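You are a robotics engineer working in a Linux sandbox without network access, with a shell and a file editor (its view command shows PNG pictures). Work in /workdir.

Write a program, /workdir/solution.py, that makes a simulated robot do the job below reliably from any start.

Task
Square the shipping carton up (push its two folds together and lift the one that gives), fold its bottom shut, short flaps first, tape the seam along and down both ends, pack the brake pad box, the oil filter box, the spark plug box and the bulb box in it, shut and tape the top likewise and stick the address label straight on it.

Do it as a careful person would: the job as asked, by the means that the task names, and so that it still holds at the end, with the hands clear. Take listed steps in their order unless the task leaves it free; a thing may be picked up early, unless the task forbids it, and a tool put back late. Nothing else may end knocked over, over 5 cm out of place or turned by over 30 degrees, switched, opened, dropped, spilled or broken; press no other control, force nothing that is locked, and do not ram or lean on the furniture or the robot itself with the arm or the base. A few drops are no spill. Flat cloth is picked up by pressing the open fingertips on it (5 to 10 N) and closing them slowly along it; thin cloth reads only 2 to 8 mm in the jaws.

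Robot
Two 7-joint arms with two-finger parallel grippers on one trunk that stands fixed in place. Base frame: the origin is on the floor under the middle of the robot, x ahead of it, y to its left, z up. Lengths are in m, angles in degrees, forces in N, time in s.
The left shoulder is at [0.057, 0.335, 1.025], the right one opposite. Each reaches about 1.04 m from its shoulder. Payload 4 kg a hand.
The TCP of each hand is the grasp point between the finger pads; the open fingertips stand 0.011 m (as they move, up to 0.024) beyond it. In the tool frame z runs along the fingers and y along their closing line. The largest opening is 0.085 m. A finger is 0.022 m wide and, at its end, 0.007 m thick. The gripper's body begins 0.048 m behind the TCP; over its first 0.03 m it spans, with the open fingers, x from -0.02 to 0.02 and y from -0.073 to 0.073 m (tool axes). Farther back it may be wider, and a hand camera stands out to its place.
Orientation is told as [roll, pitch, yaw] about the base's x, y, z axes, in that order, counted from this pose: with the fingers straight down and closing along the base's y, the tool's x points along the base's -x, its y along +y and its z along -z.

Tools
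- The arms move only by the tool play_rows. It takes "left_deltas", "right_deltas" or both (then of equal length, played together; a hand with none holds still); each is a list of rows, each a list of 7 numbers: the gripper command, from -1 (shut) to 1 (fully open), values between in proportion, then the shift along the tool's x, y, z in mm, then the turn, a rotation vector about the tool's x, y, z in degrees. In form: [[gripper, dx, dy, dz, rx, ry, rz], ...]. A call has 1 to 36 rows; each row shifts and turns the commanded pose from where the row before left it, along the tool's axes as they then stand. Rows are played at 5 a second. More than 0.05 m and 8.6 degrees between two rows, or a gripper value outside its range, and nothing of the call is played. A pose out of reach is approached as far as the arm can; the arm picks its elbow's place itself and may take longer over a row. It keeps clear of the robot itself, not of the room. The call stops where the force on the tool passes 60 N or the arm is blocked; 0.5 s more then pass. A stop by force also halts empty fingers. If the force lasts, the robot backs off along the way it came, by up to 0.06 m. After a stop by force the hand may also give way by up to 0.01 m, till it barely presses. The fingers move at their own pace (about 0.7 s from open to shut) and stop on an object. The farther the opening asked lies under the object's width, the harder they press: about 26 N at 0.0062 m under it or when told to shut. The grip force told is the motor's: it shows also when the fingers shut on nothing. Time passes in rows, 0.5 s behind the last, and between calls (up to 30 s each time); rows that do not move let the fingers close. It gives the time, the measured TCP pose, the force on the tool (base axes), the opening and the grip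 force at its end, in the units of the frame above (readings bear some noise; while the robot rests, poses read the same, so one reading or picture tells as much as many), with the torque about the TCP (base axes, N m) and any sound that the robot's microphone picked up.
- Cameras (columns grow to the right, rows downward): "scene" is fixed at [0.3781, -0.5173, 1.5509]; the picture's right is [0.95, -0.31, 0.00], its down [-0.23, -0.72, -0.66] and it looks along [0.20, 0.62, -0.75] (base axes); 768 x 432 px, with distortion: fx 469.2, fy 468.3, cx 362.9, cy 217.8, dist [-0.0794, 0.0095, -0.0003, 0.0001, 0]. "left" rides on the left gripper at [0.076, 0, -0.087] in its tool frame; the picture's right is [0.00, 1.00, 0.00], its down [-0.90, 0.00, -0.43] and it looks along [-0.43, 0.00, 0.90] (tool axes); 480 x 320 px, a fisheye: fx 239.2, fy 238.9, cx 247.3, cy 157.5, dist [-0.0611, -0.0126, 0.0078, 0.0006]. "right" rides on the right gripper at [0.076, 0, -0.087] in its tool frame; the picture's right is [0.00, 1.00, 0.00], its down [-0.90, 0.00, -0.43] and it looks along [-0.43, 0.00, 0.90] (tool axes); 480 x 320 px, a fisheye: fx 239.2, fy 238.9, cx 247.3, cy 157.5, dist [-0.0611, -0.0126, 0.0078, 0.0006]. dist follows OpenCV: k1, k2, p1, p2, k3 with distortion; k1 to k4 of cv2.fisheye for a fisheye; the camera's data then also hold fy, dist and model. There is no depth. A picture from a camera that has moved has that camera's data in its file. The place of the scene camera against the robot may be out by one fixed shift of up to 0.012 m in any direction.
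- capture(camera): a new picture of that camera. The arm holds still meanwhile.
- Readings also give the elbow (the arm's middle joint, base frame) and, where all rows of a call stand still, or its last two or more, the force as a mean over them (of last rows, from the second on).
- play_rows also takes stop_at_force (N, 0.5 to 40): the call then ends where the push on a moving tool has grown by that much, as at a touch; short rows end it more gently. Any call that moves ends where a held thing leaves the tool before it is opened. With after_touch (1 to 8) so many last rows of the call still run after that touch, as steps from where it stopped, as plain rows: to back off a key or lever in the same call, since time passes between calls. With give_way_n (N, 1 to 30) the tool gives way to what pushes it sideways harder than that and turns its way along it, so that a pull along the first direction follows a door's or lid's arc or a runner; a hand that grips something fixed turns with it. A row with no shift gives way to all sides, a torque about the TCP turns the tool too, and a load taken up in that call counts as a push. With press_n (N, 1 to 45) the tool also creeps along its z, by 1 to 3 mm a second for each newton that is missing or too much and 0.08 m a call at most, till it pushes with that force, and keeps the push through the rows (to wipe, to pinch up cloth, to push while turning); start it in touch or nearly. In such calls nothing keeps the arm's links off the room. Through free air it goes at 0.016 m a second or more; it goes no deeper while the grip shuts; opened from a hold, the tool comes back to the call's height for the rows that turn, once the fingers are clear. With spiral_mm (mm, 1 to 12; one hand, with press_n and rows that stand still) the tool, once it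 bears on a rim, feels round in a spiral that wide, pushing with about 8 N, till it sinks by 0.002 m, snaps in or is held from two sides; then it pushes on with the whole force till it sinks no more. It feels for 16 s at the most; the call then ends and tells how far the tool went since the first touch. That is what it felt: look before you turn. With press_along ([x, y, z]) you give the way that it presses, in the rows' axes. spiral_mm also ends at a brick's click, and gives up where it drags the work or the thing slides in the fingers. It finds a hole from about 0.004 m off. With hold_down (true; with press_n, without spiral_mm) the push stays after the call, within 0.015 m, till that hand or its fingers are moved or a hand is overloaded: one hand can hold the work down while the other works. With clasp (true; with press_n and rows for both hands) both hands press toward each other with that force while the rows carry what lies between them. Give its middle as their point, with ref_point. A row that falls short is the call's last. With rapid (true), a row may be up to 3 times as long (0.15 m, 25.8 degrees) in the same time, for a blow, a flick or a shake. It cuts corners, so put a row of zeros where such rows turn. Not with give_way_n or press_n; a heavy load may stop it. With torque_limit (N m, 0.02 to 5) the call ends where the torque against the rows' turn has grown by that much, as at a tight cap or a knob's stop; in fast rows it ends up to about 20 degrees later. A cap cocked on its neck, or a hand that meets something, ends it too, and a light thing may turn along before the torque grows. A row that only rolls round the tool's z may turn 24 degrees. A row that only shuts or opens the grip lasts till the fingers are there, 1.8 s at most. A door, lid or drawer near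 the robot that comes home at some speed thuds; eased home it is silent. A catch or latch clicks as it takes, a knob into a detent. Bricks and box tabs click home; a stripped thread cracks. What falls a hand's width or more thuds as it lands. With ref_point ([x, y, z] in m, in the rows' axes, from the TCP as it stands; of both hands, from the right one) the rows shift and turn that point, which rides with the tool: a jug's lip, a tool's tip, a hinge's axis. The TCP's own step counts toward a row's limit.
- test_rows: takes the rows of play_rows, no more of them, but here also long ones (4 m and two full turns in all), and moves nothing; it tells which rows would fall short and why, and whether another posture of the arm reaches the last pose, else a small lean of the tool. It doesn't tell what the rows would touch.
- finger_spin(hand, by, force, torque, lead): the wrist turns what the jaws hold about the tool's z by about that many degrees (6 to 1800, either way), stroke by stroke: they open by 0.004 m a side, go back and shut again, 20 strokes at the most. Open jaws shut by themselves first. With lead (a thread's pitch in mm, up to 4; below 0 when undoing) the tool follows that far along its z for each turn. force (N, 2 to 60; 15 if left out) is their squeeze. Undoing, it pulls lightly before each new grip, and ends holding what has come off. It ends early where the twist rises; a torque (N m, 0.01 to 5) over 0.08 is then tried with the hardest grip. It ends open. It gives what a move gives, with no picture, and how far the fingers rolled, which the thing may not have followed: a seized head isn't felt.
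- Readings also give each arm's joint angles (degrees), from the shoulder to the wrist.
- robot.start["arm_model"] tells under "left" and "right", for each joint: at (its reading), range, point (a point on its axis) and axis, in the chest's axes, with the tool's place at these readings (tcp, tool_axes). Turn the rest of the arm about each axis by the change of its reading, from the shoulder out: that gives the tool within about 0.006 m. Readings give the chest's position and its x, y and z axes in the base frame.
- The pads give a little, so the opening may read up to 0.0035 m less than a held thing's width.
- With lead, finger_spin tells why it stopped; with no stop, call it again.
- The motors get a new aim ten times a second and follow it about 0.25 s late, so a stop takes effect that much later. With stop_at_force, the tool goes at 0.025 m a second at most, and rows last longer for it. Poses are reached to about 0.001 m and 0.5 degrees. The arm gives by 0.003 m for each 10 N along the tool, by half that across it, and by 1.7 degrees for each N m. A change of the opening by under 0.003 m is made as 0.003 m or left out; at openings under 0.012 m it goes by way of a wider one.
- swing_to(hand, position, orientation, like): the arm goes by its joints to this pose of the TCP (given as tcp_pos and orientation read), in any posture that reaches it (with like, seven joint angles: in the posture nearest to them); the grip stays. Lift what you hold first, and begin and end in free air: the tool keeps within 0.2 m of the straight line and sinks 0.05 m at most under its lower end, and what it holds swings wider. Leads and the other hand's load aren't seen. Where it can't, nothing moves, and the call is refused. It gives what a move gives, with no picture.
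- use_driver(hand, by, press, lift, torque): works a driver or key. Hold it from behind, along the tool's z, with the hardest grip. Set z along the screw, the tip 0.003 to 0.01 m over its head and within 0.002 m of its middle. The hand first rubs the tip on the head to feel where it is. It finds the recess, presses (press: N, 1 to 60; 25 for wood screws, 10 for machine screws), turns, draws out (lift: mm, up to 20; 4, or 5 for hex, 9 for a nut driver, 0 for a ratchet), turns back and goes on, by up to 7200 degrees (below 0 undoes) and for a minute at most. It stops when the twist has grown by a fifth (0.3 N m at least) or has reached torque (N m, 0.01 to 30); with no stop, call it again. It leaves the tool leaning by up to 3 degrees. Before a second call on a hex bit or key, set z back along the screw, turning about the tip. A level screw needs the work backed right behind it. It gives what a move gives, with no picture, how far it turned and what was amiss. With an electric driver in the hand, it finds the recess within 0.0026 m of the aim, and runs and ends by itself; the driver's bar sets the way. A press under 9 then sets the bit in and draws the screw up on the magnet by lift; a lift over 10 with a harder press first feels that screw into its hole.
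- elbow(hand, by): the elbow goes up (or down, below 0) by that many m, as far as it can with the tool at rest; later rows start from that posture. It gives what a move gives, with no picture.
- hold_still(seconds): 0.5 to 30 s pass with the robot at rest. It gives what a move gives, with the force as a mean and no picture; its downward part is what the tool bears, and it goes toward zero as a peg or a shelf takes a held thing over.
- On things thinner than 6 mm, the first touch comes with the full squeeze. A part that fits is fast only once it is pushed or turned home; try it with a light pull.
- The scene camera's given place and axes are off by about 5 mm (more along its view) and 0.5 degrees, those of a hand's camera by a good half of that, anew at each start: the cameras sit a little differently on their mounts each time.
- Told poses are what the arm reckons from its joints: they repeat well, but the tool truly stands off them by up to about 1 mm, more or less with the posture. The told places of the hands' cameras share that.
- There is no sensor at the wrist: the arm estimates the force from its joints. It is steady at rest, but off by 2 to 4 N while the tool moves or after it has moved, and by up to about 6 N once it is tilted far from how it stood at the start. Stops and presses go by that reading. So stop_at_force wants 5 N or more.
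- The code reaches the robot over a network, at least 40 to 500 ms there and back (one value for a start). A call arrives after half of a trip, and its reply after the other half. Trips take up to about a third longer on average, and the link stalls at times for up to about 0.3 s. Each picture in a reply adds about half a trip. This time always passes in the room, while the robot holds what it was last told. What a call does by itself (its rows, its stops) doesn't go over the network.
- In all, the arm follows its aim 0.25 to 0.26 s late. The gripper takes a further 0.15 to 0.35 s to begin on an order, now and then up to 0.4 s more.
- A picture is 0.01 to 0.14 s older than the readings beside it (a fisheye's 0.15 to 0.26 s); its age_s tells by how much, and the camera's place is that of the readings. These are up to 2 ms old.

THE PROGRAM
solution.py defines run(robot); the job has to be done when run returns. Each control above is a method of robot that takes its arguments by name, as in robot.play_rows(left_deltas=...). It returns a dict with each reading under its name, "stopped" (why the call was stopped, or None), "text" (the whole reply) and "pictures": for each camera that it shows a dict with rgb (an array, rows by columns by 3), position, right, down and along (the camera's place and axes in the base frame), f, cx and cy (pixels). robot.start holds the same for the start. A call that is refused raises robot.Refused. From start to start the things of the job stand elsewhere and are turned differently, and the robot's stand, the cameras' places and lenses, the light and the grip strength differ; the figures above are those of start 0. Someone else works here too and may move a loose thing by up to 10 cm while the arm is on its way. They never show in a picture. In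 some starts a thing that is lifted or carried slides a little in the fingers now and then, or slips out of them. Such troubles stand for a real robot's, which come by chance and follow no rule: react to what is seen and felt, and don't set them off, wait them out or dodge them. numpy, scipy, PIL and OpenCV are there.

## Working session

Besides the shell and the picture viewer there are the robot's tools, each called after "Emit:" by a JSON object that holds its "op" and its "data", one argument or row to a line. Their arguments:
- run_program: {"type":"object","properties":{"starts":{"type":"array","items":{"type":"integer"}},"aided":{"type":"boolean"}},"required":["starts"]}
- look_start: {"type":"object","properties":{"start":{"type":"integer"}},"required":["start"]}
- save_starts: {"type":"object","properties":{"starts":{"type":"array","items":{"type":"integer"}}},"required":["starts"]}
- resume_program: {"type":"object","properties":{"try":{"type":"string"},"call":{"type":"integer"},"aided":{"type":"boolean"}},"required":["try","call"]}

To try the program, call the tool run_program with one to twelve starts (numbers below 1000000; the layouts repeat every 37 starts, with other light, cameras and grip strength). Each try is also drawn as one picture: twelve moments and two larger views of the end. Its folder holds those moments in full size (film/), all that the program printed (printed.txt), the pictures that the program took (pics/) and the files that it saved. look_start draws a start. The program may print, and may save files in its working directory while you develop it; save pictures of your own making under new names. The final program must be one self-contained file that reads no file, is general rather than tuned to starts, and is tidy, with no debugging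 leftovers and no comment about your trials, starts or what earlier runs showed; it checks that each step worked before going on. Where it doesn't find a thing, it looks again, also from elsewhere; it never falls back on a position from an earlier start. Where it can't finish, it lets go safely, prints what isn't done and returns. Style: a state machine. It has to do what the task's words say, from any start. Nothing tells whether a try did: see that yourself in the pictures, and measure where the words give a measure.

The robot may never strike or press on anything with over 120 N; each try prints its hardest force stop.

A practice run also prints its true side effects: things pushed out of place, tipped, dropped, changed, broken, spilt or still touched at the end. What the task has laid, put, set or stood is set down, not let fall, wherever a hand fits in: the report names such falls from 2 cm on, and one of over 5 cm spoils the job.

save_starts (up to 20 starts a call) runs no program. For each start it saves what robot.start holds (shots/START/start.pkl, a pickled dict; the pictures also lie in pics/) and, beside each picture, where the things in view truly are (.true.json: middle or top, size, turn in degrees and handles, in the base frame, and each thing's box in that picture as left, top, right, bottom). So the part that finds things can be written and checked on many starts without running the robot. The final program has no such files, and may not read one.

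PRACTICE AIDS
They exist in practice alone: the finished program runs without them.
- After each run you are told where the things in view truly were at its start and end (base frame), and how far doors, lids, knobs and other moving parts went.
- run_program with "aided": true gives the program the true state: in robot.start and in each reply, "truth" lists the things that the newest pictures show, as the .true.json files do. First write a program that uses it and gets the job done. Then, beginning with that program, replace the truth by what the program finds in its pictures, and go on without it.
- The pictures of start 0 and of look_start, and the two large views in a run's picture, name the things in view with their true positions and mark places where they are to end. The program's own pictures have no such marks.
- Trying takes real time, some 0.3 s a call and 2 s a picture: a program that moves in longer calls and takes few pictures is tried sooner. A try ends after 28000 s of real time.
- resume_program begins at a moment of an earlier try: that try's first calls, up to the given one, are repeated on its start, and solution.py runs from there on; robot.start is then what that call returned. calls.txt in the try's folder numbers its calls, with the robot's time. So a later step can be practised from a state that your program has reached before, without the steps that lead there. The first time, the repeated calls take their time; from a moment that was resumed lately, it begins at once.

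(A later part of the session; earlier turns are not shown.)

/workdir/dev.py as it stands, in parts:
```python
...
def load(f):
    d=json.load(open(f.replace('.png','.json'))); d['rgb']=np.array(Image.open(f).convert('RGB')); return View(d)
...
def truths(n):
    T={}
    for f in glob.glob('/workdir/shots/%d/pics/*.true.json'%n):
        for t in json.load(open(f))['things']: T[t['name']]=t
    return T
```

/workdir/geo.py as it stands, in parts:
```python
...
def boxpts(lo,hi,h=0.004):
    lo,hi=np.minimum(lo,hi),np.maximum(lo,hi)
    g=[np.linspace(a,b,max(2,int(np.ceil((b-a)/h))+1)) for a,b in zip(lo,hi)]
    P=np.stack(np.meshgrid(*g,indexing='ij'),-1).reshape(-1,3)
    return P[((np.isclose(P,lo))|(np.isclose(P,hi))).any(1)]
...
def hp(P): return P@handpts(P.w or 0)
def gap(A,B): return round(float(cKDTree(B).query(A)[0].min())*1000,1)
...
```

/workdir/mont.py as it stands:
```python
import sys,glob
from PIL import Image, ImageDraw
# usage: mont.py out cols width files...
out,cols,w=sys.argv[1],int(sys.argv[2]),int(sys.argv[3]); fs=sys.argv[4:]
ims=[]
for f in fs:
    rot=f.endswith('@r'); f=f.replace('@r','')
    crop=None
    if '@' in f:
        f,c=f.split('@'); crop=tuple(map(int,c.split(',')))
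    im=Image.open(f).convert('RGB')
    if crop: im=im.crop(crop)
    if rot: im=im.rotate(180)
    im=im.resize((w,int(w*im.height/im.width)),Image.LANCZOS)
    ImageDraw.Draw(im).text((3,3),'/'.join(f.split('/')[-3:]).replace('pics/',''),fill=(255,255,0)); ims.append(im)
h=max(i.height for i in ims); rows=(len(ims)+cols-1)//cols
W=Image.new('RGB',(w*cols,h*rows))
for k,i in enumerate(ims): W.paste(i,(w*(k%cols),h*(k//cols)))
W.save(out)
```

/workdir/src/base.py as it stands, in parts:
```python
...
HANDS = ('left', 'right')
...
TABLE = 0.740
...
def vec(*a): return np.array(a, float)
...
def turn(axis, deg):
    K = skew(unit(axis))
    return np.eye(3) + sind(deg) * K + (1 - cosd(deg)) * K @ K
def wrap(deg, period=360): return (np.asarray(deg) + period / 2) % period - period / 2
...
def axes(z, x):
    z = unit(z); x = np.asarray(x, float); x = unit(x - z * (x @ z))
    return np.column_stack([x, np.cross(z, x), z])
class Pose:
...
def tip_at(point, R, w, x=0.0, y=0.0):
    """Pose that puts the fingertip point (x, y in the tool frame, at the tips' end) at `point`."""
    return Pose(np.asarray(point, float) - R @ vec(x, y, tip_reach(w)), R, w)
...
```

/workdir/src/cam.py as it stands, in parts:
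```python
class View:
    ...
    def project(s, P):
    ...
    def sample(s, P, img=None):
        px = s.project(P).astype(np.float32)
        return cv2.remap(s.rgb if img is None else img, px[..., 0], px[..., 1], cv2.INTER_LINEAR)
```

```bash
cd /workdir; for f in e6 e7 e9 gun e10 e11 e13; do echo "#### $f"; cat exp/$f.py; done
```

```text
#### e6
def run(robot):
    b = Bot(robot)
    snap(b, 'scene')
    C = Pose([0.6145, 0.010, TABLE]); W = 0.03; S = 0.09
    def LH(y, z, lean): return C @ tip_at([0, y, z], axes([0, -sind(lean), -cosd(lean)], Y), 0.05, x=-0.011)
    def RH(y, z, w=W, side=1): return C @ tip_at([0, y, z], axes([0, sind(20), -cosd(20)], X), w, y=side * w / 2)
    def both(t, f=None):
        sh = -np.interp(t, [10, 60], [0, S])
        if f is None: f = np.interp(t, [2, 6, 15, 40, 80], [0.008, 0.014, 0.013, 0.007, 0.002])
        A = vec(0.11 + sh, 0.0035); Cc = A + vec(-0.22 - 0.15 * cosd(t), 0.15 * sind(t)); d = unit(A - Cc)
        lean = np.interp(t, [40, 90], [5, 33])
        return LH(A[0] - f * d[0] + 0.0035 * sind(t), 0.0016 + 0.022 * sind(lean), lean), RH(*(Cc + f * d - vec(0.0035 * sind(t), np.interp(t, [50, 85], [0, 0.005]))))
    def roof(t, dip): return RH(-0.11 - S - 0.15 * cosd(t) + 0.026, 0.007 + 0.15 * sind(t) - dip, 0.06, -1)
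    l, r = both(2, -0.01)
    b.move(left=l + 0.08 * Z, right=r + 0.08 * Z)
    b.move(left=[l, both(2)[0]], right=[r, both(2)[1]], speed=0.06)
    w = [both(t) for t in np.linspace(2, 94, 30)[1:]]
    b.move(left=[x[0] for x in w], right=[x[1] for x in w]); stat(b, 'open')
    b.move(right=RH(-0.11 - S - 0.15 * cosd(95) + 0.026, 0.157 - 0.011, W, -1), speed=0.04); stat(b, 'pressed')
    b.move(right=[RH(-0.11 - S - 0.15 * cosd(96) + 0.026, 0.157 - 0.011, w, -1) for w in np.linspace(W, 0.06, 7)]); stat(b, 'widened')
    b.move(left=[b.cmd['left'] + vec(0, 0.02, 0.02), b.cmd['left'] + vec(0, 0.10, 0.24)]); stat(b, 'left away')
    b.move(right=[roof(t, np.interp(t, [100, 130], [0.011, 0.004])) for t in np.linspace(96, 131, 12)]); stat(b, 'peak')
    b.last = robot.hold_still(seconds=10)
    b.move(right=[roof(t, np.interp(t, [90, 130], [0.004, 0.004])) for t in np.linspace(131, 90, 12)]); stat(b, 'back')
    b.move(right=[roof(85, -0.008), roof(80, -0.05)], speed=0.04); stat(b, 'free')
    print([(b.joints(h).tolist(), b.last[h + '_elbow']) for h in HANDS])
#### e7
def clasp(K, side, spot, m, tilt, gap, w=0.05):
    R = axes(-side * cosd(tilt) * Y - sind(tilt) * m, m)
    return K @ tip_at(spot + side * (0.1135 + gap) * Y + np.sign(tilt) * 0.011 * m, R, w, x=np.sign(tilt) * 0.011)
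def run(robot):
    b = Bot(robot)
    snap(b, 'scene')
    def K(f, x, y, lift=0): return Pose([x, y, TABLE + 0.0785 * abs(sind(f)) + 0.1245 * abs(cosd(f)) + lift], turn(Y, f)), np.interp(f, [90, 180], [20, 3])
    m = turn(Y, -90 + 20) @ Z; spot = vec(-0.005, 0, -0.01)
    def go(Ks, gap, dz=0, **kw): b.move(**{h: [clasp(k, s, spot, m, t, gap) + dz * Z for k, t in Ks] for h, s in zip(HANDS, (1, -1))}, **kw)
    K0 = K(90, 0.615, -0.082)
    Ks = [K(f, np.interp(f, [90, 180], [0.615, 0.57]), -0.082, 0.008) for f in np.linspace(90, 180, 16)]
    b.reach(**{h: [clasp(K0[0], s, spot, m, 20, 0.03) + 0.15 * Z] + [clasp(k, s, spot, m, t, 0.02) for k, t in Ks] for h, s in SIDE.items()}); arms(b)
    go([K0], 0.015); arms(b)
    go([K0], -0.005, speed=0.03); stat(b, 'clasp')
    go([K(f, np.interp(f, [90, 180], [0.615, 0.57]), -0.082, 0.008) for f in np.linspace(90, 180, 16)], -0.005); stat(b, 'turned'); arms(b)
    K1 = K(180, 0.57, -0.082)
    go([K1], -0.005, speed=0.02); stat(b, 'down')
    go([K1], 0.03, speed=0.05); stat(b, 'free')
    snap(b, 'scene')
#### e9
def support(R, w, n):
    """Offset from the TCP to the fingertip corner that lies foremost against normal n."""
    c = vec(0.011, w / 2 + 0.007, 0) * -np.clip(R.T @ n * 20, -1, 1) + tip_reach(w) * Z
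    return R @ c
def on_flap(hinge, out, a, r, R, dip, w=0.0):
    along, normal = cosd(a) * Z - sind(a) * out, sind(a) * Z + cosd(a) * out
    return Pose(hinge + r * along + (0.0035 - dip) * normal - support(R, w, normal), R, w)
def run(robot):
    b = Bot(robot)
    K = Pose([0.569, -0.084, 0.864])
    def long(s, a, dip=0.004):
        R = axes([0.1 if s > 0 else 0.35, -s * 0.6, -1], X)
        return K @ on_flap(vec(s * 0.075, s * 0.012, 0.0483), s * X, a, np.interp(a, [20, 80], [0.062, 0.045]), R, dip, 0.002)
    snap(b, 'scene')
    def short(s, a, dip=0.004):
        lean = np.interp(a, [90, 150], [18, 8])
        return K @ on_flap(vec(0, s * 0.11, 0.0445), s * Y, a, 0.052, axes(-cosd(lean) * Z - sind(lean) * s * Y, s * Y), dip, 0.02)
    def sweep0(a0, a1): b.move(**{h: [short(s, a) for a in np.linspace(a0, a1, int(abs(a1 - a0) / 10) + 2)] for h, s in SIDE.items()})
    sweep0(0, 152); b.last = robot.hold_still(seconds=6); stat(b, 'held'); sweep0(152, 70)
    b.move(**{h: b.cmd[h] + vec(0, s * 0.1, 0.12) for h, s in SIDE.items()}); stat(b, 'free', [])
    b.reach(**{h: [long(s, 0, -0.03) + 0.05 * Z, long(s, 0), long(s, 85)] for h, s in SIDE.items()})
    snap(b, 'left'); snap(b, 'right')
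    def sweep(a0, a1): b.move(**{h: [long(s, a) for a in np.linspace(a0, a1, int(abs(a1 - a0) / 10) + 1)] for h, s in SIDE.items()})
    b.move(**{h: long(s, 0, -0.012) for h, s in SIDE.items()})
    for a, c in ((0, 20), (20, 40), (40, 86)):
        sweep(a, c); stat(b, 'a%d' % c)
        if abs(b.force('left')[0]) > 22: return
    b.last = robot.hold_still(seconds=6)
    sweep(86, 30); stat(b, 'back', [])
    b.move(**{h: b.cmd[h] + vec(0, s * 0.1, 0.08) for h, s in SIDE.items()}); stat(b, 'free', [])
#### gun
HOLD = Pose([-0.185, 0.0335, 0.0], turn(Y, -30) @ axes(-Z, X), 0.0)
def gun_true(T):
    t = T['red tape gun']; R = turn(Z, t['yaw'])
    return Pose(vec(*t['handles'][0]) + R @ vec(0.234, -0.0335, 0), R)
def gun(S, s, z, lean):
    """S: seam frame (origin top centre, y travel). roller centre at (s, z); handle leaning ahead by lean."""
    return S @ Pose([0, s, z], turn(X, -lean) @ np.column_stack([-Z, -Y, -X])) @ HOLD
def holder(S, s, z, w, lean=25, x=0.0):
    return S @ tip_at([x, s, z], axes([0, -sind(lean), -cosd(lean)], -Y), w, x=-0.011)
def rep(b, tag):
    g = truth(b.last).get('red tape gun'); I = (b.pose('right') @ HOLD.inv()).inv()
    if g is None: return print(tag, 'gun unseen')
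    c, h = I @ g['centre'], I @ g['handles'][0]
    print(tag, 'droop %.1f pry %.1f' % (np.degrees(np.arctan2(h[2] - c[2], c[0] - h[0])), np.degrees(np.arctan2(c[1] - h[1], c[0] - h[0])) - 10.3), np.round(h * 1000), b.last['right_gripper_width'], b.last['right_grasp_force'])
def support(R, w, n):
    """Offset from the TCP to the fingertip corner that lies foremost against normal n."""
    c = vec(0.011, w / 2 + 0.007, 0) * -np.clip(R.T @ n * 20, -1, 1) + tip_reach(w) * Z
    return R @ c
def touch(point, n, R, w): return Pose(np.asarray(point, float) - support(R, w, n), R, w)
def lab(b, tag):
    T = truth(b.last); l = T.get('address label'); f = T.get('label feeder')
    print(tag, l and (l['centre'], l['yaw'], l['tilt'], l['size']), f and f['centre'], b.last['left_force'], b.last['left_gripper_width'], b.last['left_grasp_force'])
#### e10
def run(robot):
    b = Bot(robot); b.holding.add('right'); arms(b)
    S = Pose([0.566, -0.0815, 0.916], turn(Z, 18))
    path = [gun(S, -0.17, 0.03, -5), gun(S, -0.126, -0.055, -10), gun(S, -0.126, 0.012, -5), gun(S, 0, 0.012, 20), gun(S, 0.126, 0.012, 50), gun(S, 0.126, -0.055, 55)]
    try: b.swing('right', path[0], [-62, 18, -66, 111, -55, 9, -107])
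    except robot.Refused as e: print(e); b.move(right=path[0])
    rep(b, 'ready'); arms(b)
    k = b.kin['right']; qs = k.trace(b.joints('right'), path); print(k.strain(qs), qs and qs[-1])
    b.move(left=[holder(S, 0.085, 0.07, 0.085), holder(S, 0.085, 0.012, 0.085), holder(S, 0.085, 0.006, 0.065), holder(S, 0.085, 0.0, 0.045), holder(S, 0.085, -0.016, 0.045)], speed=0.05)
    snap(b, 'left'); snap(b, 'right'); snap(b, 'scene'); stat(b, 'held')
#### e11
def run(robot):
    b = Bot(robot); b.holding.add('right')
    S = Pose([0.570, -0.080, 0.916], turn(Z, 18))
    b.cmd['left'] = b.pose('left') + vec(-0.0024, 0.0014, -0.013)
    b.cmd['right'] = gun(S, -0.05, 0.005, 5)
    def side(z): return S @ touch([0.066, 0.06, z], Z, axes([-0.45, -0.35, -1], X), 0.0)
    b.move(left=[holder(S, 0.095, 0.02, 0.045), side(0.02), side(-0.014)], speed=0.06); stat(b, 'side'); arms(b)
    L = 54
    b.move(right=[gun(S, 0.03, 0.006, 30), gun(S, 0.1135, 0.006, L)], speed=0.05); stat(b, 'top'); rep(b, 'top')
    snap(b, 'scene')
    b.move(right=[gun(S, 0.1135 + 0.009 * sind(a), 0.008 * cosd(a), L) for a in (30, 60, 90)], speed=0.03); stat(b, 'corner')
    b.move(right=[gun(S, 0.119, -0.02, L)], speed=0.03); stat(b, 'down')
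    b.move(right=[gun(S, 0.117, -0.065, L)], speed=0.03); stat(b, 'down'); rep(b, 'down'); arms(b)
    snap(b, 'left')
    for L in (48, 42, 36, 30):
        b.move(right=[gun(S, 0.117 + max(0, 0.026 * cosd(L) - 0.012 - 0.011 * sind(L)), -0.065, L)], speed=0.03); stat(b, 'tilt%d' % L, ['right'])
    snap(b, 'left'); snap(b, 'scene')
#### e13
def run(robot):
    b = Bot(robot); b.holding.add('left')
    S = Pose([0.570, -0.082, 0.916], turn(Z, 19))
    def L(s, z, pitch, w=0.0): return S @ tip_at([-0.017, s, z], turn(X, pitch) @ axes(-Y, -X), w)
    arc = [L(-0.08 + 0.145 * cosd(a), 0.145 * sind(a), np.interp(a, [4, 45], [25, 5])) for a in (45, 35, 25, 15, 4)]
    b.move(left=b.cmd['left'] + vec(-0.03, 0, 0.16), right=cam_pose(S @ vec(-0.03, -0.2, 0.13), S @ vec(-0.03, 0, 0.02), -Z))
    b.reach(left=[arc[0] + 0.05 * Z] + arc); arms(b); snap(b, 'right'); lab(b, 'over')
    for p in arc:
        b.move(left=p, speed=0.05); lab(b, 'arc')
    snap(b, 'right'); snap(b, 'left')
    b.move(left=L(0.075, 0.01, 25), speed=0.02); lab(b, 'pull')
    b.holding.clear()
    b.move(left=L(0.075, 0.015, 25, 0.012)); lab(b, 'open')
    b.move(left=L(0.11, 0.015, 25, 0.012), speed=0.03); lab(b, 'back'); snap(b, 'left')
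    b.move(left=L(0.14, 0.06, 25, 0.012), speed=0.05); lab(b, 'away'); snap(b, 'right')
```

View /workdir/start0/pics/000_scene.png

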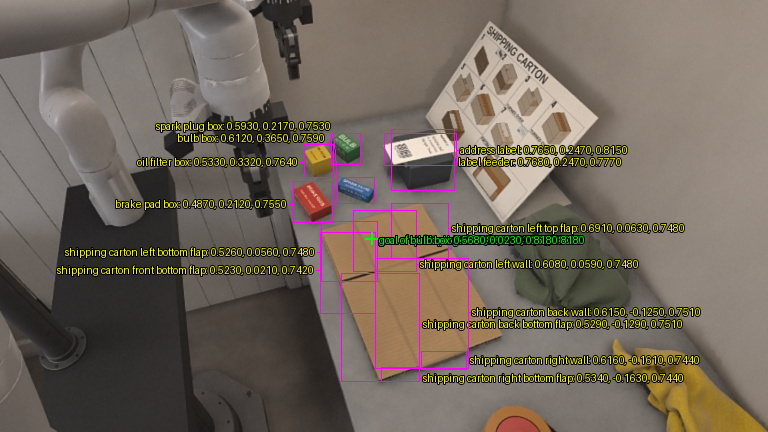

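```bash
cd /workdir; ls shots/0 shots/0/pics; python3 -c "
from dev import *
T=truths(5)
for k,t in T.items(): print(k,{a:b for a,b in t.items() if a not in('name','box')})
"; python3 mont.py v/a.png 4 480 $(for n in 0 1 2 3 4 5 6 7; do echo shots/$n/pics/000_left.png shots/$n/pics/000_right.png; done); cat exp/e3.py | head -40; ls runs; ls runs/003*/pics | head -30
```

```text
shots/0:
pics
start.pkl

shots/0/pics:
000_left.json
000_left.png
000_left.true.json
000_right.json
000_right.png
000_right.true.json
000_scene.json
000_scene.png
000_scene.true.json
shipping carton {'centre': [0.615, 0.01, 0.742], 'size': [0.22, 0.096, 0.004], 'yaw': -90.0, 'tilt': 0, 'foot_top_z': [0.74, 0.743]}
brake pad box {'centre': [0.491, 0.229, 0.755], 'size': [0.09, 0.052, 0.03], 'yaw': 143.0, 'tilt': 0, 'foot_top_z': [0.74, 0.77]}
shipping carton inside {'top': [0.572, 0.01, 0.818], 'size': [0.208, 0.138], 'yaw': -90.0}
oil filter box {'centre': [0.52, 0.335, 0.764], 'size': [0.052, 0.052, 0.048], 'yaw': -102.0, 'tilt': 0, 'foot_top_z': [0.74, 0.788]}
spark plug box {'centre': [0.605, 0.215, 0.753], 'size': [0.085, 0.026, 0.026], 'yaw': -90.0, 'tilt': 0, 'foot_top_z': [0.74, 0.766]}
bulb box {'centre': [0.61, 0.335, 0.759], 'size': [0.07, 0.042, 0.038], 'yaw': -81.0, 'tilt': 0, 'foot_top_z': [0.74, 0.778]}
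address label {'centre': [0.762, 0.255, 0.815], 'size': [0.072, 0.16, 0.0], 'yaw': -90.0, 'tilt': 0, 'foot_top_z': [0.814, 0.816]}
shipping carton back bottom flap {'centre': [0.528, -0.14, 0.751], 'handles': [[0.498, -0.176, 0.751]], 'moves': 'turns', 'axis': [0.0, -1.0, 0.0], 'pivot': [0.566, -0.14, 0.751], 'now': 0.0, 'shut_open': [90.0, 0.0]}
shipping carton right bottom flap {'centre': [0.532, -0.175, 0.744], 'handles': [[0.502, -0.151, 0.744]], 'moves': 'turns', 'axis': [0.0, 1.0, -0.03], 'pivot': [0.57, -0.175, 0.744], 'now': -0.0, 'shut_open': [90.0, 0.0]}
shipping carton front bottom flap {'centre': [0.528, 0.01, 0.742], 'handles': [[0.498, 0.045, 0.742]], 'moves': 'turns', 'axis': [0.0, 1.0, 0.0], 'pivot': [0.566, 0.01, 0.742], 'now': 0.0, 'shut_open': [90.0, 0.0]}
shipping carton left bottom flap {'centre': [0.532, 0.045, 0.748], 'handles': [[0.502, 0.021, 0.749]], 'moves': 'turns', 'axis': [0.0, -1.0, 0.03], 'pivot': [0.57, 0.045, 0.748], 'now': 0.0, 'shut_open': [90.0, 0.0]}
shipping carton back wall {'centre': [0.614, -0.14, 0.751], 'moves': 'turns', 'axis': [-1.0, 0.0, 0.0], 'pivot': [0.614, -0.25, 0.749], 'now': 178.0, 'shut_open': [90.0, 0.0]}
shipping carton right wall {'centre': [0.614, -0.175, 0.744], 'moves': 'turns', 'axis': [-1.0, 0.0, 0.0], 'pivot': [0.614, -0.1, 0.743], 'now': 2.0, 'shut_open': [90.0, 0.0]}
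shipping carton left wall {'centre': [0.615, 0.045, 0.748], 'moves': 'turns', 'axis': [-1.0, 0.0, 0.0], 'pivot': [0.614, -0.03, 0.749], 'now': 2.0, 'shut_open': [90.0, 0.0]}
label feeder {'centre': [0.765, 0.255, 0.777], 'size': [0.12, 0.118, 0.075], 'yaw': -90.0, 'tilt': 0, 'foot_top_z': [0.74, 0.815]}
shipping carton back top flap {'centre': [0.701, -0.14, 0.751], 'handles': [[0.731, -0.14, 0.751]], 'moves': 'turns', 'axis': [0.0, 1.0, 0.0], 'pivot': [0.663, -0.14, 0.751], 'now': 0.0, 'shut_open': [90.0, 0.0]}
def run(robot):
    b = Bot(robot)
    b.move(right=cam_pose([0.78, -0.435, 0.93], [0.78, -0.435, 0], -X)); snap(b, 'right'); print(truth(b.last)['red tape gun'])
    b.move(right=cam_pose([0.66, -0.39, 0.98], [0.66, -0.39, 0], -X)); snap(b, 'right')
    b.move(right=cam_pose([0.58, -0.39, 0.95], [0.58, -0.39, 0], -X)); snap(b, 'right')
    b.move(right=Pose([0.55, -0.10, 0.87], axes(Y, X), 0.085), left=cam_pose([0.55, -0.17, 1.16], [0.55, -0.17, 0], Y), wait=4); snap(b, 'left'); print(b.pose('right'), b.joints('right'))
    b.move(right=Pose([0.55, -0.10, 0.87], axes(Y, Z), 0.085)); snap(b, 'left'); print(b.pose('right'))
    b.move(right=Pose([0.55, -0.10, 0.87], axes(Y, Z), 0.045), wait=6); snap(b, 'left')
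    b.move(right=Pose([0.55, -0.10, 0.87], axes(Y, Z), 0.0), wait=6); snap(b, 'left')
003_start0
004_start0
005_start0
006_start5
007_start5
008_start5
009_start5
010_start5
011_start5
012_start5
013_start5
014_start1
015_start0
015_start1
015_start2
015_start3
015_start4
015_start5
015_start6
015_start7
016_start5
017_start5
018_start5
019_start5
020_start5
021_start5
022_start5
023_start5
024_start5
025_start5
026_start5
027_start5
028_start5
029_start5
030_start5
031_start5
032_start5
033_start5
034_start5
035_start5
036_start5
037_start5
038_start5
039_start5
040_start5
041_start5
042_start5
043_start5
044_start5
000_left.json
000_left.png
000_right.json
000_right.png
000_scene.json
000_scene.png
002_right.json
002_right.png
005_left.json
005_left.png
007_right.json
007_right.png
010_right.json
010_right.png
011_scene.json
011_scene.png
```

View /workdir/v/a.png

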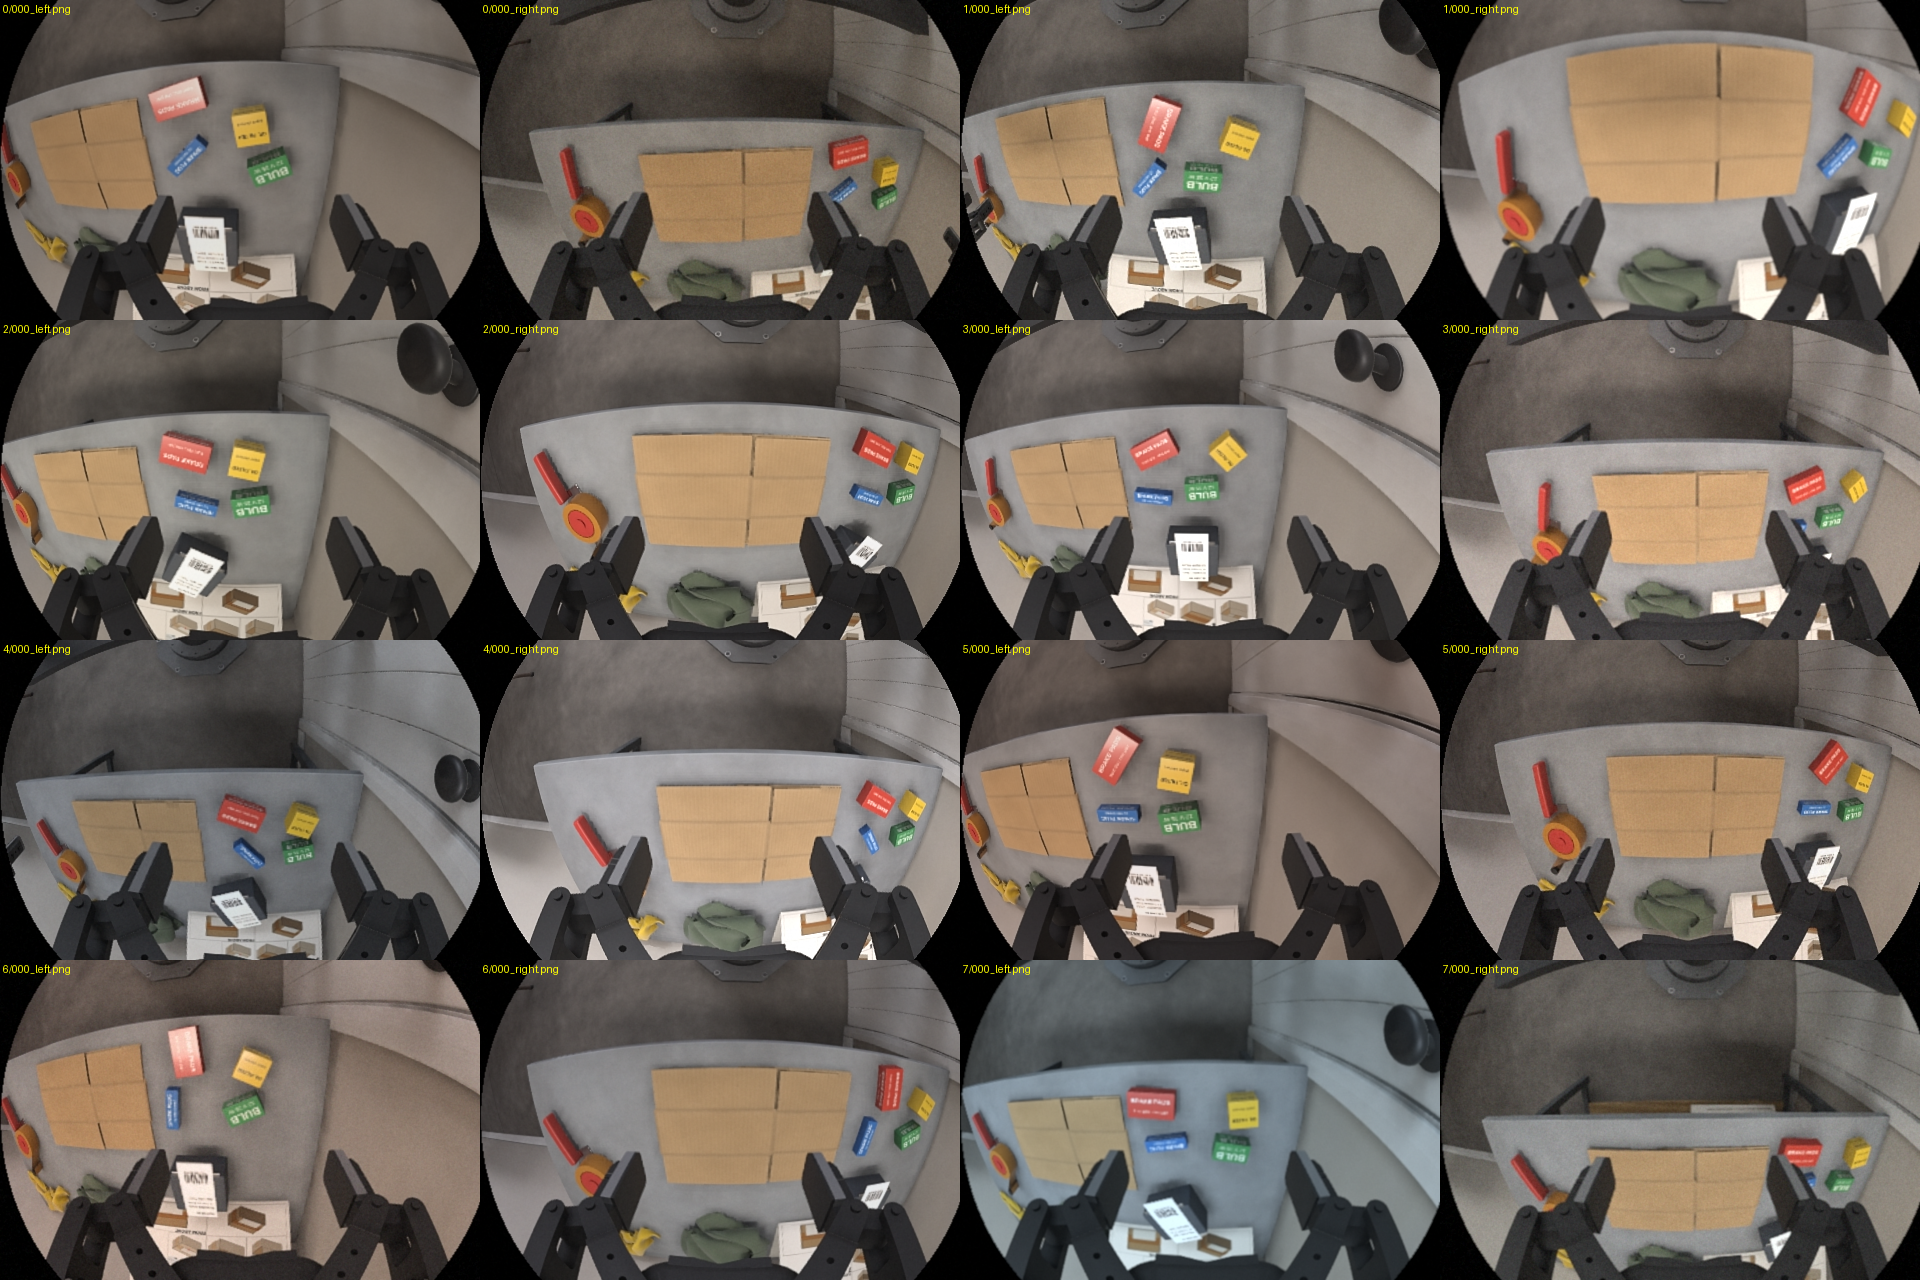

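```bash
cd /workdir; cat runs/*/printed.txt | grep -E '^\s+!|refused' | sed -E 's/[0-9]+(\.[0-9]+)?/N/g' | cut -c1-330 | sort | uniq -c | sort -rn | head -30; cat exp/e5b.py | head -30; python3 -c "
from dev import *
s=pickle.load(open('shots/5/start.pkl','rb')); print(s.keys()); print(s['arm_model']['left']['range'], s['arm_model']['right']['range'])
"; ls -ld --time-style=full-iso runs/014* runs/015* | cut -c30-
```

```text
      7   ! N ['heard: rip']
      3   refused it found no way there; nothing moved [-N.  N. -N. N. -N.   N.  -N.]
      2   ! N ['stopped in row N (left hand): the held thing left the tool; the commanded pose is now the measured one']
      2   ! N ['right hand out of reach, approached as far as the arm can: row N (row N: the arm would meet the other arm; short by N m and N degrees)']
      2   ! N ['heard: snap']
      1   refused it found no way there; nothing moved [-N.  N. -N. N.  -N.  N.  N.]
      1   refused it found no way there; nothing moved [-N.  N.   N. N. -N.  N.  N.]
      1   ! N ['the left upper arm leant on something, up to N N', 'hardest press of base, trunk or arm so far: N N', 'stops so far: N', 'stopped in row N (left hand): the arm was blocked; the commanded pose is now the measured one']
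      1   ! N ['stopped in row N (right hand): the held thing left the tool; the commanded pose is now the measured one']
      1   ! N ['heard: rip, rip, rip, rip']
      1   ! N ['heard: rip, rip']
      1   !  stopped in row N (right hand): the held thing left the tool; the commanded pose is now the measured one [([N, N, N, N, -N, N, -N], [N, N, N]), ([N, N, -N, N, -N, N, N], [N, -N, N])]
HOLD = Pose([-0.182, 0.0335, 0.004], axes(-Z, X), 0.0)
def gun(p, n):
    R0 = np.column_stack([-Z, X, -Y])
    return Pose(p, R0 @ turn(Z, 180 - n)) @ HOLD
def run(robot):
    b = Bot(robot)
    z = 0.752 + 0.012 - 0.007
    b.cmd['right'] = gun([0.60, -0.17, z], 180)
    b.move(left=[b.cmd['left'] + 0.08 * Z, cam_pose([0.63, -0.02, 0.90], [0.63, -0.12, 0.75], -Z)])
    snap(b, 'left')
    b.move(right=gun([0.60, -0.17, z + 0.02], 180), speed=0.02); stat(b, 'lift', ['right']); snap(b, 'left')
    b.move(right=gun([0.60, -0.17, z + 0.05], 180), speed=0.02); stat(b, 'lift', ['right']); snap(b, 'left')
    print([t for t in b.last['truth'] if 'tape' in t['name']])
dict_keys(['stopped', 'text', 'clock', 'left_tcp_pos', 'left_orientation', 'left_force', 'left_wrist_torque', 'left_gripper_width', 'left_grasp_force', 'left_joint angles', 'left_elbow', 'right_tcp_pos', 'right_orientation', 'right_force', 'right_wrist_torque', 'right_gripper_width', 'right_grasp_force', 'right_joint angles', 'right_elbow', 'chest position', 'chest axes', 'pictures', 'arm_model'])
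[[-175.0, 175.0], [-126.0, 126.0], [-175.0, 175.0], [2.0, 145.0], [-175.0, 175.0], [-117.0, 117.0], [-175.0, 175.0]] [[-175.0, 175.0], [-126.0, 126.0], [-175.0, 175.0], [2.0, 145.0], [-175.0, 175.0], [-117.0, 117.0], [-175.0, 175.0]]
 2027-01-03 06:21:21.441079298 +0000 runs/014_start1
 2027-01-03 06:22:52.613075203 +0000 runs/015_start0
 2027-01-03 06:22:51.569075250 +0000 runs/015_start1
 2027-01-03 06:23:07.013074557 +0000 runs/015_start2
 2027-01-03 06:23:12.585074306 +0000 runs/015_start3
 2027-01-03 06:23:12.885074293 +0000 runs/015_start4
 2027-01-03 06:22:46.645075471 +0000 runs/015_start5
 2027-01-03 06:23:14.289074230 +0000 runs/015_start6
 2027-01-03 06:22:51.197075267 +0000 runs/015_start7
```

```bash
cd /workdir; cat > t.py <<'E'
from dev import *
exec(open('geo.py').read())
names=['spark plug box','bulb box','brake pad box','oil filter box']
for n in range(37):
    T=truths(n); P={}
    for k in names+['label feeder','address label']:
        t=T[k]; s=vec(*t['size'])/2; P[k]=Pose(t['centre'],turn(Z,t['yaw']))@boxpts(-s,s)
    out=[]
    for k in names:
        t=T[k]; O=np.vstack([P[j] for j in P if j!=k]); res=[]
        for a in ((0,90) if 'oil' in k else (0,)):
          for off in (0,-0.012,0.012):
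            F=Pose([*t['centre'][:2],TABLE],turn(Z,t['yaw']+a))
            h=F@tip_at([off,0,max(0.006,t['size'][2]-0.028)],axes(-Z,X),t['size'][1]+0.012)
            H=hp(h); H=H[H[:,2]<0.83]; 
            res.append(min(gap(H+vec(0,0,d),O) for d in (0,0.02,0.04,0.06)))
        out.append('%4.0f %4.0f'%(res[0],max(res)))
    g=T.get('red tape gun'); c=T['shipping carton']
    print(n,' | '.join(out),'  C',c['centre'][:2],c['yaw']+90,'gun',g and (g['centre'][:2],g['yaw']),'maxy %.2f'%max(T[k]['centre'][1] for k in names))
E
python3 t.py
```

```text
0   37   37 |    6    8 |   27   28 |   23   40   C [0.61, 0.024] 2.0 gun None maxy 0.36Traceback (most recent call last):
  File "/workdir/t.py", line 18, in <module>
    g=T.get('red tape gun'); c=T['shipping carton']
                               ~^^^^^^^^^^^^^^^^^^^
KeyError: 'shipping carton'
```

```bash
cd /workdir; sed -i "s/c=T\['shipping carton'\]/c=T.get('shipping carton',dict(centre=[0,0],yaw=-90))/" t.py; python3 t.py; cat exp/e4.py | head -30; cat runs/015_start0/printed.txt | head; tail -2 runs/015_start0/calls.txt
```

```text
0   37   37 |    6    8 |   27   28 |   23   40   C [0.61, 0.024] 2.0 gun None maxy 0.36
1    6   14 |    1   12 |   46   49 |   28   61   C [0, 0] 0 gun None maxy 0.36
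GRASP = Pose([-0.182, 0.0335, 0.0], axes(-Z, X))   # hand in gun frame (origin roller centre)
def gun_true(T):
    t = T['red tape gun']; R = turn(Z, t['yaw'])
    return Pose(vec(*t['handles'][0]) + R @ vec(0.234, -0.0335, 0), R)
def run(robot):
    b = Bot(robot)
    b.swing('right', Pose([0.55, -0.35, 0.98], rpy(0, -15, 180)), [0,20,0,100,0,60,0])
    snap(b, 'right'); G = gun_true(truth(b.last))
    H = G @ GRASP
    b.move(right=[(H + 0.08 * Z).jaws(0.05), H + 0.004 * Z], speed=0.1)
    b.move(right=b.cmd['right'].jaws(0.0))
    hold = G.inv() @ b.cmd['right']
    def rep(tag):
        g = truth(b.last)['red tape gun']; I = (b.pose('right') @ hold.inv()).inv()
        c, h = I @ g['centre'], I @ g['handles'][0]
        print(tag, 'droop %.1f' % np.degrees(np.arctan2(h[2] - c[2], c[0] - h[0])), np.round(h * 1000), b.last['right_gripper_width'], b.last['right_grasp_force'])
    rep('grip')
    b.move(right=b.cmd['right'] + 0.02 * Z, speed=0.03); rep('lift')
    b.last = robot.hold_still(seconds=3); rep('hold')
    b.move(right=b.cmd['right'] + 0.08 * Z, speed=0.06); rep('lift')
    b.move(right=b.cmd['right'].about(b.cmd['right'].p, G.R[:, 0], 75) + vec(-0.05, 0.15, 0.05), spin=30); rep('roll')
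    b.move(right=Pose([0.6, -0.15, 0.83], np.column_stack([-Z, X, -Y])) @ hold); rep('up')
grip droop -0.1 [-234.   33.    0.] 0.0221 25.6
lift droop 3.2 [-233.   34.    3.] 0.0221 26.0
hold droop 6.9 [-232.   33.    7.] 0.0221 25.5
lift droop 6.2 [-231.   34.    6.] 0.0221 26.3
roll droop 6.6 [-231.   34.    6.] 0.0221 25.7
up droop 6.7 [-232.   34.    6.] 0.0221 25.6
8 23.2 s play_rows
9 26.3 s play_rowsTraceback (most recent call last):
  File "/workdir/t.py", line 7, in <module>
    t=T[k]; s=vec(*t['size'])/2; P[k]=Pose(t['centre'],turn(Z,t['yaw']))@boxpts(-s,s)
      ~^^^
KeyError: 'label feeder'
```

```bash
cd /workdir; sed -i "s/    for k in names+\['label feeder','address label'\]:/    for k in [k for k in names+['label feeder','address label'] if k in T]:/; s/    for k in names:/    for k in [k for k in names if k in T]:/" t.py; python3 t.py
```

```text
0   37   37 |    6    8 |   27   28 |   23   40   C [0.61, 0.024] 2.0 gun None maxy 0.36
1    6   14 |    1   12 |   46   49 |   28   61   C [0, 0] 0 gun None maxy 0.36
2    9   12 |    7   10 |   38   38 |   26   28   C [0, 0] 0 gun None maxy 0.34
3   30   31 |   20   20 |   32   38 |   28   55   C [0, 0] 0 gun None maxy 0.36
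4   18   28 |    5    9 |   26   33 |   23   39   C [0, 0] 0 gun None maxy 0.34
5   20   20 |    9   12 |   23   27 |   26   36   C [0.615, 0.01] 0.0 gun None maxy 0.34
6   53   56 |   12   20 |   34   40 |   14   44   C [0, 0] 0 gun None maxy 0.39
7   23   25 |    7    9 |   29   30 |   25   58   C [0, 0] 0 gun None maxy 0.35
8   16   16 |    4    8 |   36   36 |   10   41   C [0.624, 0.096] 0.0 gun None maxy 0.39
9   43   46 |   20   31 |   22   29 |   24   48   C [0.586, 0.041] -6.0 gun None maxy 0.37
10   20   20 |    9   12 |   30   30 |   26   36   C [0, 0] 0 gun None maxy 0.34
11   35   35 |    3    8 |    2    5 |   18   22   C [0.619, -0.017] 3.0 gun None maxy 0.35
12    1    1 |    2    3 |   37   39 |   14   31   C [0.602, 0.039] 2.0 gun None maxy 0.37
13   23   28 |    5    8 |   40   42 |   23   43   C [0, 0] 0 gun None maxy 0.36
14   34   37 |   16   16 |   17   19 |   30   34   C [0.561, -0.008] 7.0 gun None maxy 0.36
15   27   27 |    5    7 |   62   68 |   12   57   C [0.611, -0.008] 3.0 gun None maxy 0.35
16   40   40 |   25   28 |   46   47 |   27   47   C [0.605, 0.014] 0.0 gun None maxy 0.35
17   22   23 |    4    7 |   44   44 |   24   29   C [0, 0] 0 gun None maxy 0.43
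18   27   29 |    3    3 |   26   28 |   20   38   C [0.564, -0.007] -1.0 gun None maxy 0.35
19   29   36 |    7   13 |   36   45 |   15   38   C [0.569, -0.016] 2.0 gun None maxy 0.35
20   13   14 |   13   15 |   26   29 |   29   42   C [0, 0] 0 gun None maxy 0.37
21   31   34 |   21   25 |   75   75 |   36   82   C [0.566, 0.05] 2.0 gun None maxy 0.38
22    2    2 |   17   21 |   15   16 |   33   36   C [0.566, 0.021] -4.0 gun None maxy 0.34
23    8   19 |   18   18 |   23   24 |   39   39   C [0.594, 0.041] 7.0 gun None maxy 0.38
24    1    1 |   16   17 |   36   39 |   32   36   C [0, 0] 0 gun None maxy 0.36
25    7   18 |    9   13 |   46   49 |   23   34   C [0.564, 0.03] -10.0 gun None maxy 0.34
26   23   23 |    1    8 |   24   34 |   30   49   C [0.561, -0.008] -6.0 gun None maxy 0.35
27    0    1 |   37   48 |   38   44 |   46   59   C [0.615, 0.01] 0.0 gun None maxy 0.36
28   44   44 |   14   16 |   37   45 |   30   42   C [0.584, 0.041] -9.0 gun None maxy 0.38
29   39   43 |    7    8 |   39   41 |   31   45   C [0, 0] 0 gun None maxy 0.34
30   18   18 |   10   10 |   25   26 |   26   37   C [0.566, -0.015] -6.0 gun None maxy 0.34
31   25   28 |    9   12 |   12   14 |   26   34   C [0, 0] 0 gun None maxy 0.34
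32    2    6 |   21   27 |   18   21 |   42   42   C [0, 0] 0 gun None maxy 0.38
33   22   22 |   27   28 |   18   21 |   30   41   C [0, 0] 0 gun None maxy 0.38
34   36   36 |   20   20 |   10   18 |   33   33   C [0, 0] 0 gun None maxy 0.38
35    2    9 |    2    2 |   27   30 |   13   42   C [0, 0] 0 gun None maxy 0.33
36   26   32 |    4    5 |   12   15 |   23   34   C [0.573, 0.015] -4.0 gun None maxy 0.34
```

```bash
cd /workdir; cat > t.py <<'E'
from dev import *
from collections import defaultdict
def gains(v):
    g=np.stack(np.meshgrid(np.linspace(0.53,0.8,30),np.linspace(-0.4,0.45,80),[TABLE],indexing='ij'),-1)[:,:,0]
    c=v.sample(g).reshape(-1,3).astype(float)+1
    ok=(c.min(1)>60)&(c.max(1)<235)&(c.max(1)/c.min(1)<1.45)
    m=np.median(c[ok]/c[ok].mean(1,keepdims=True),0); return m,np.median(c[ok].mean(1))
S=defaultdict(list); G=[]
for n in range(37):
    T=truths(n)
    for cam in HANDS:
        v=load('shots/%d/pics/000_%s.png'%(n,cam)); g,b=gains(v); G.append([*g,b])
        im=(cv2.GaussianBlur(v.rgb,(0,0),0.7)/g/255).astype(np.float32); hsv=cv2.cvtColor(im,cv2.COLOR_RGB2HSV)
        for t in json.load(open('shots/%d/pics/000_%s.true.json'%(n,cam)))['things']:
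            k=t['name']
            if k.endswith('box') or k in('address label',): s=vec(*t['size'])*0.38; z=t['foot_top_z'][1]; yaw=t['yaw']
            elif k.endswith('back wall'): s=vec(0.1,0.1,0); z=0.75; yaw=0
            else:
                if 'gun' in k: S['g'].append(n)
                continue
            q=np.stack(np.meshgrid(np.linspace(-1,1,12)*s[0],np.linspace(-1,1,12)*s[1],[0]),-1)[:,:,0]
            px=np.round(v.project(Pose([*t['centre'][:2],z],turn(Z,yaw))@q)).astype(int).reshape(-1,2); px=px.clip(0,[479,319])
            h=hsv[px[:,1],px[:,0]]; h=h[h[:,2]>0.25]
            if len(h)<120: continue
            h[:,0]=wrap(h[:,0]-120)+120
            S[k].append([np.median(h[:,0]),np.percentile(h[:,1],75),np.percentile(h[:,2],75)*255/b])
print(np.percentile(G,[0,5,50,95,100],axis=0)); print(S.pop('g',None))
for k,a in S.items(): print(k,len(a)); print(np.percentile(a,[0,5,50,95,100],axis=0).T.round(2))
E
python3 t.py; python3 mont.py v/a.png 3 480 runs/013*/pics/00[1-9]_right.png runs/042*/pics/*.png | tail -1; ls runs/042*/pics/*.png runs/013*/pics/*.png | wc -l
```

```text
[[  0.9243   0.9794   0.8919 113.3333]
 [  0.9808   0.9872   0.937  118.6667]
 [  1.0225   0.9968   0.9781 134.6667]
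 [  1.0686   1.0083   1.019  156.0167]
 [  1.127    1.0153   1.0583 159.3333]]
None
brake pad box 74
[[3.4  4.79 5.96 6.55 7.85]
 [0.24 0.37 0.65 0.69 0.69]
 [1.43 1.48 1.57 1.76 1.83]]
oil filter box 74
[[42.24 43.84 45.68 48.32 72.97]
 [ 0.2   0.49  0.7   0.73  0.74]
 [ 1.36  1.49  1.64  1.73  1.84]]
spark plug box 65
[[213.96 214.12 214.76 215.37 215.91]
 [  0.37   0.43   0.48   0.52   0.54]
 [  1.31   1.38   1.46   1.53   1.55]]
bulb box 74
[[121.53 122.86 126.55 128.61 134.47]
 [  0.22   0.28   0.34   0.37   0.39]
 [  1.17   1.23   1.31   1.38   1.43]]
address label 36
[[ 16.17  34.89 170.57 216.21 221.68]
 [  0.02   0.02   0.04   0.09   0.1 ]
 [  1.68   1.69   1.82   1.93   1.94]]
shipping carton back wall 68
[[32.44 32.66 32.89 33.15 33.25]
 [ 0.36  0.39  0.39  0.4   0.4 ]
 [ 1.24  1.25  1.3   1.38  1.41]]
10
```

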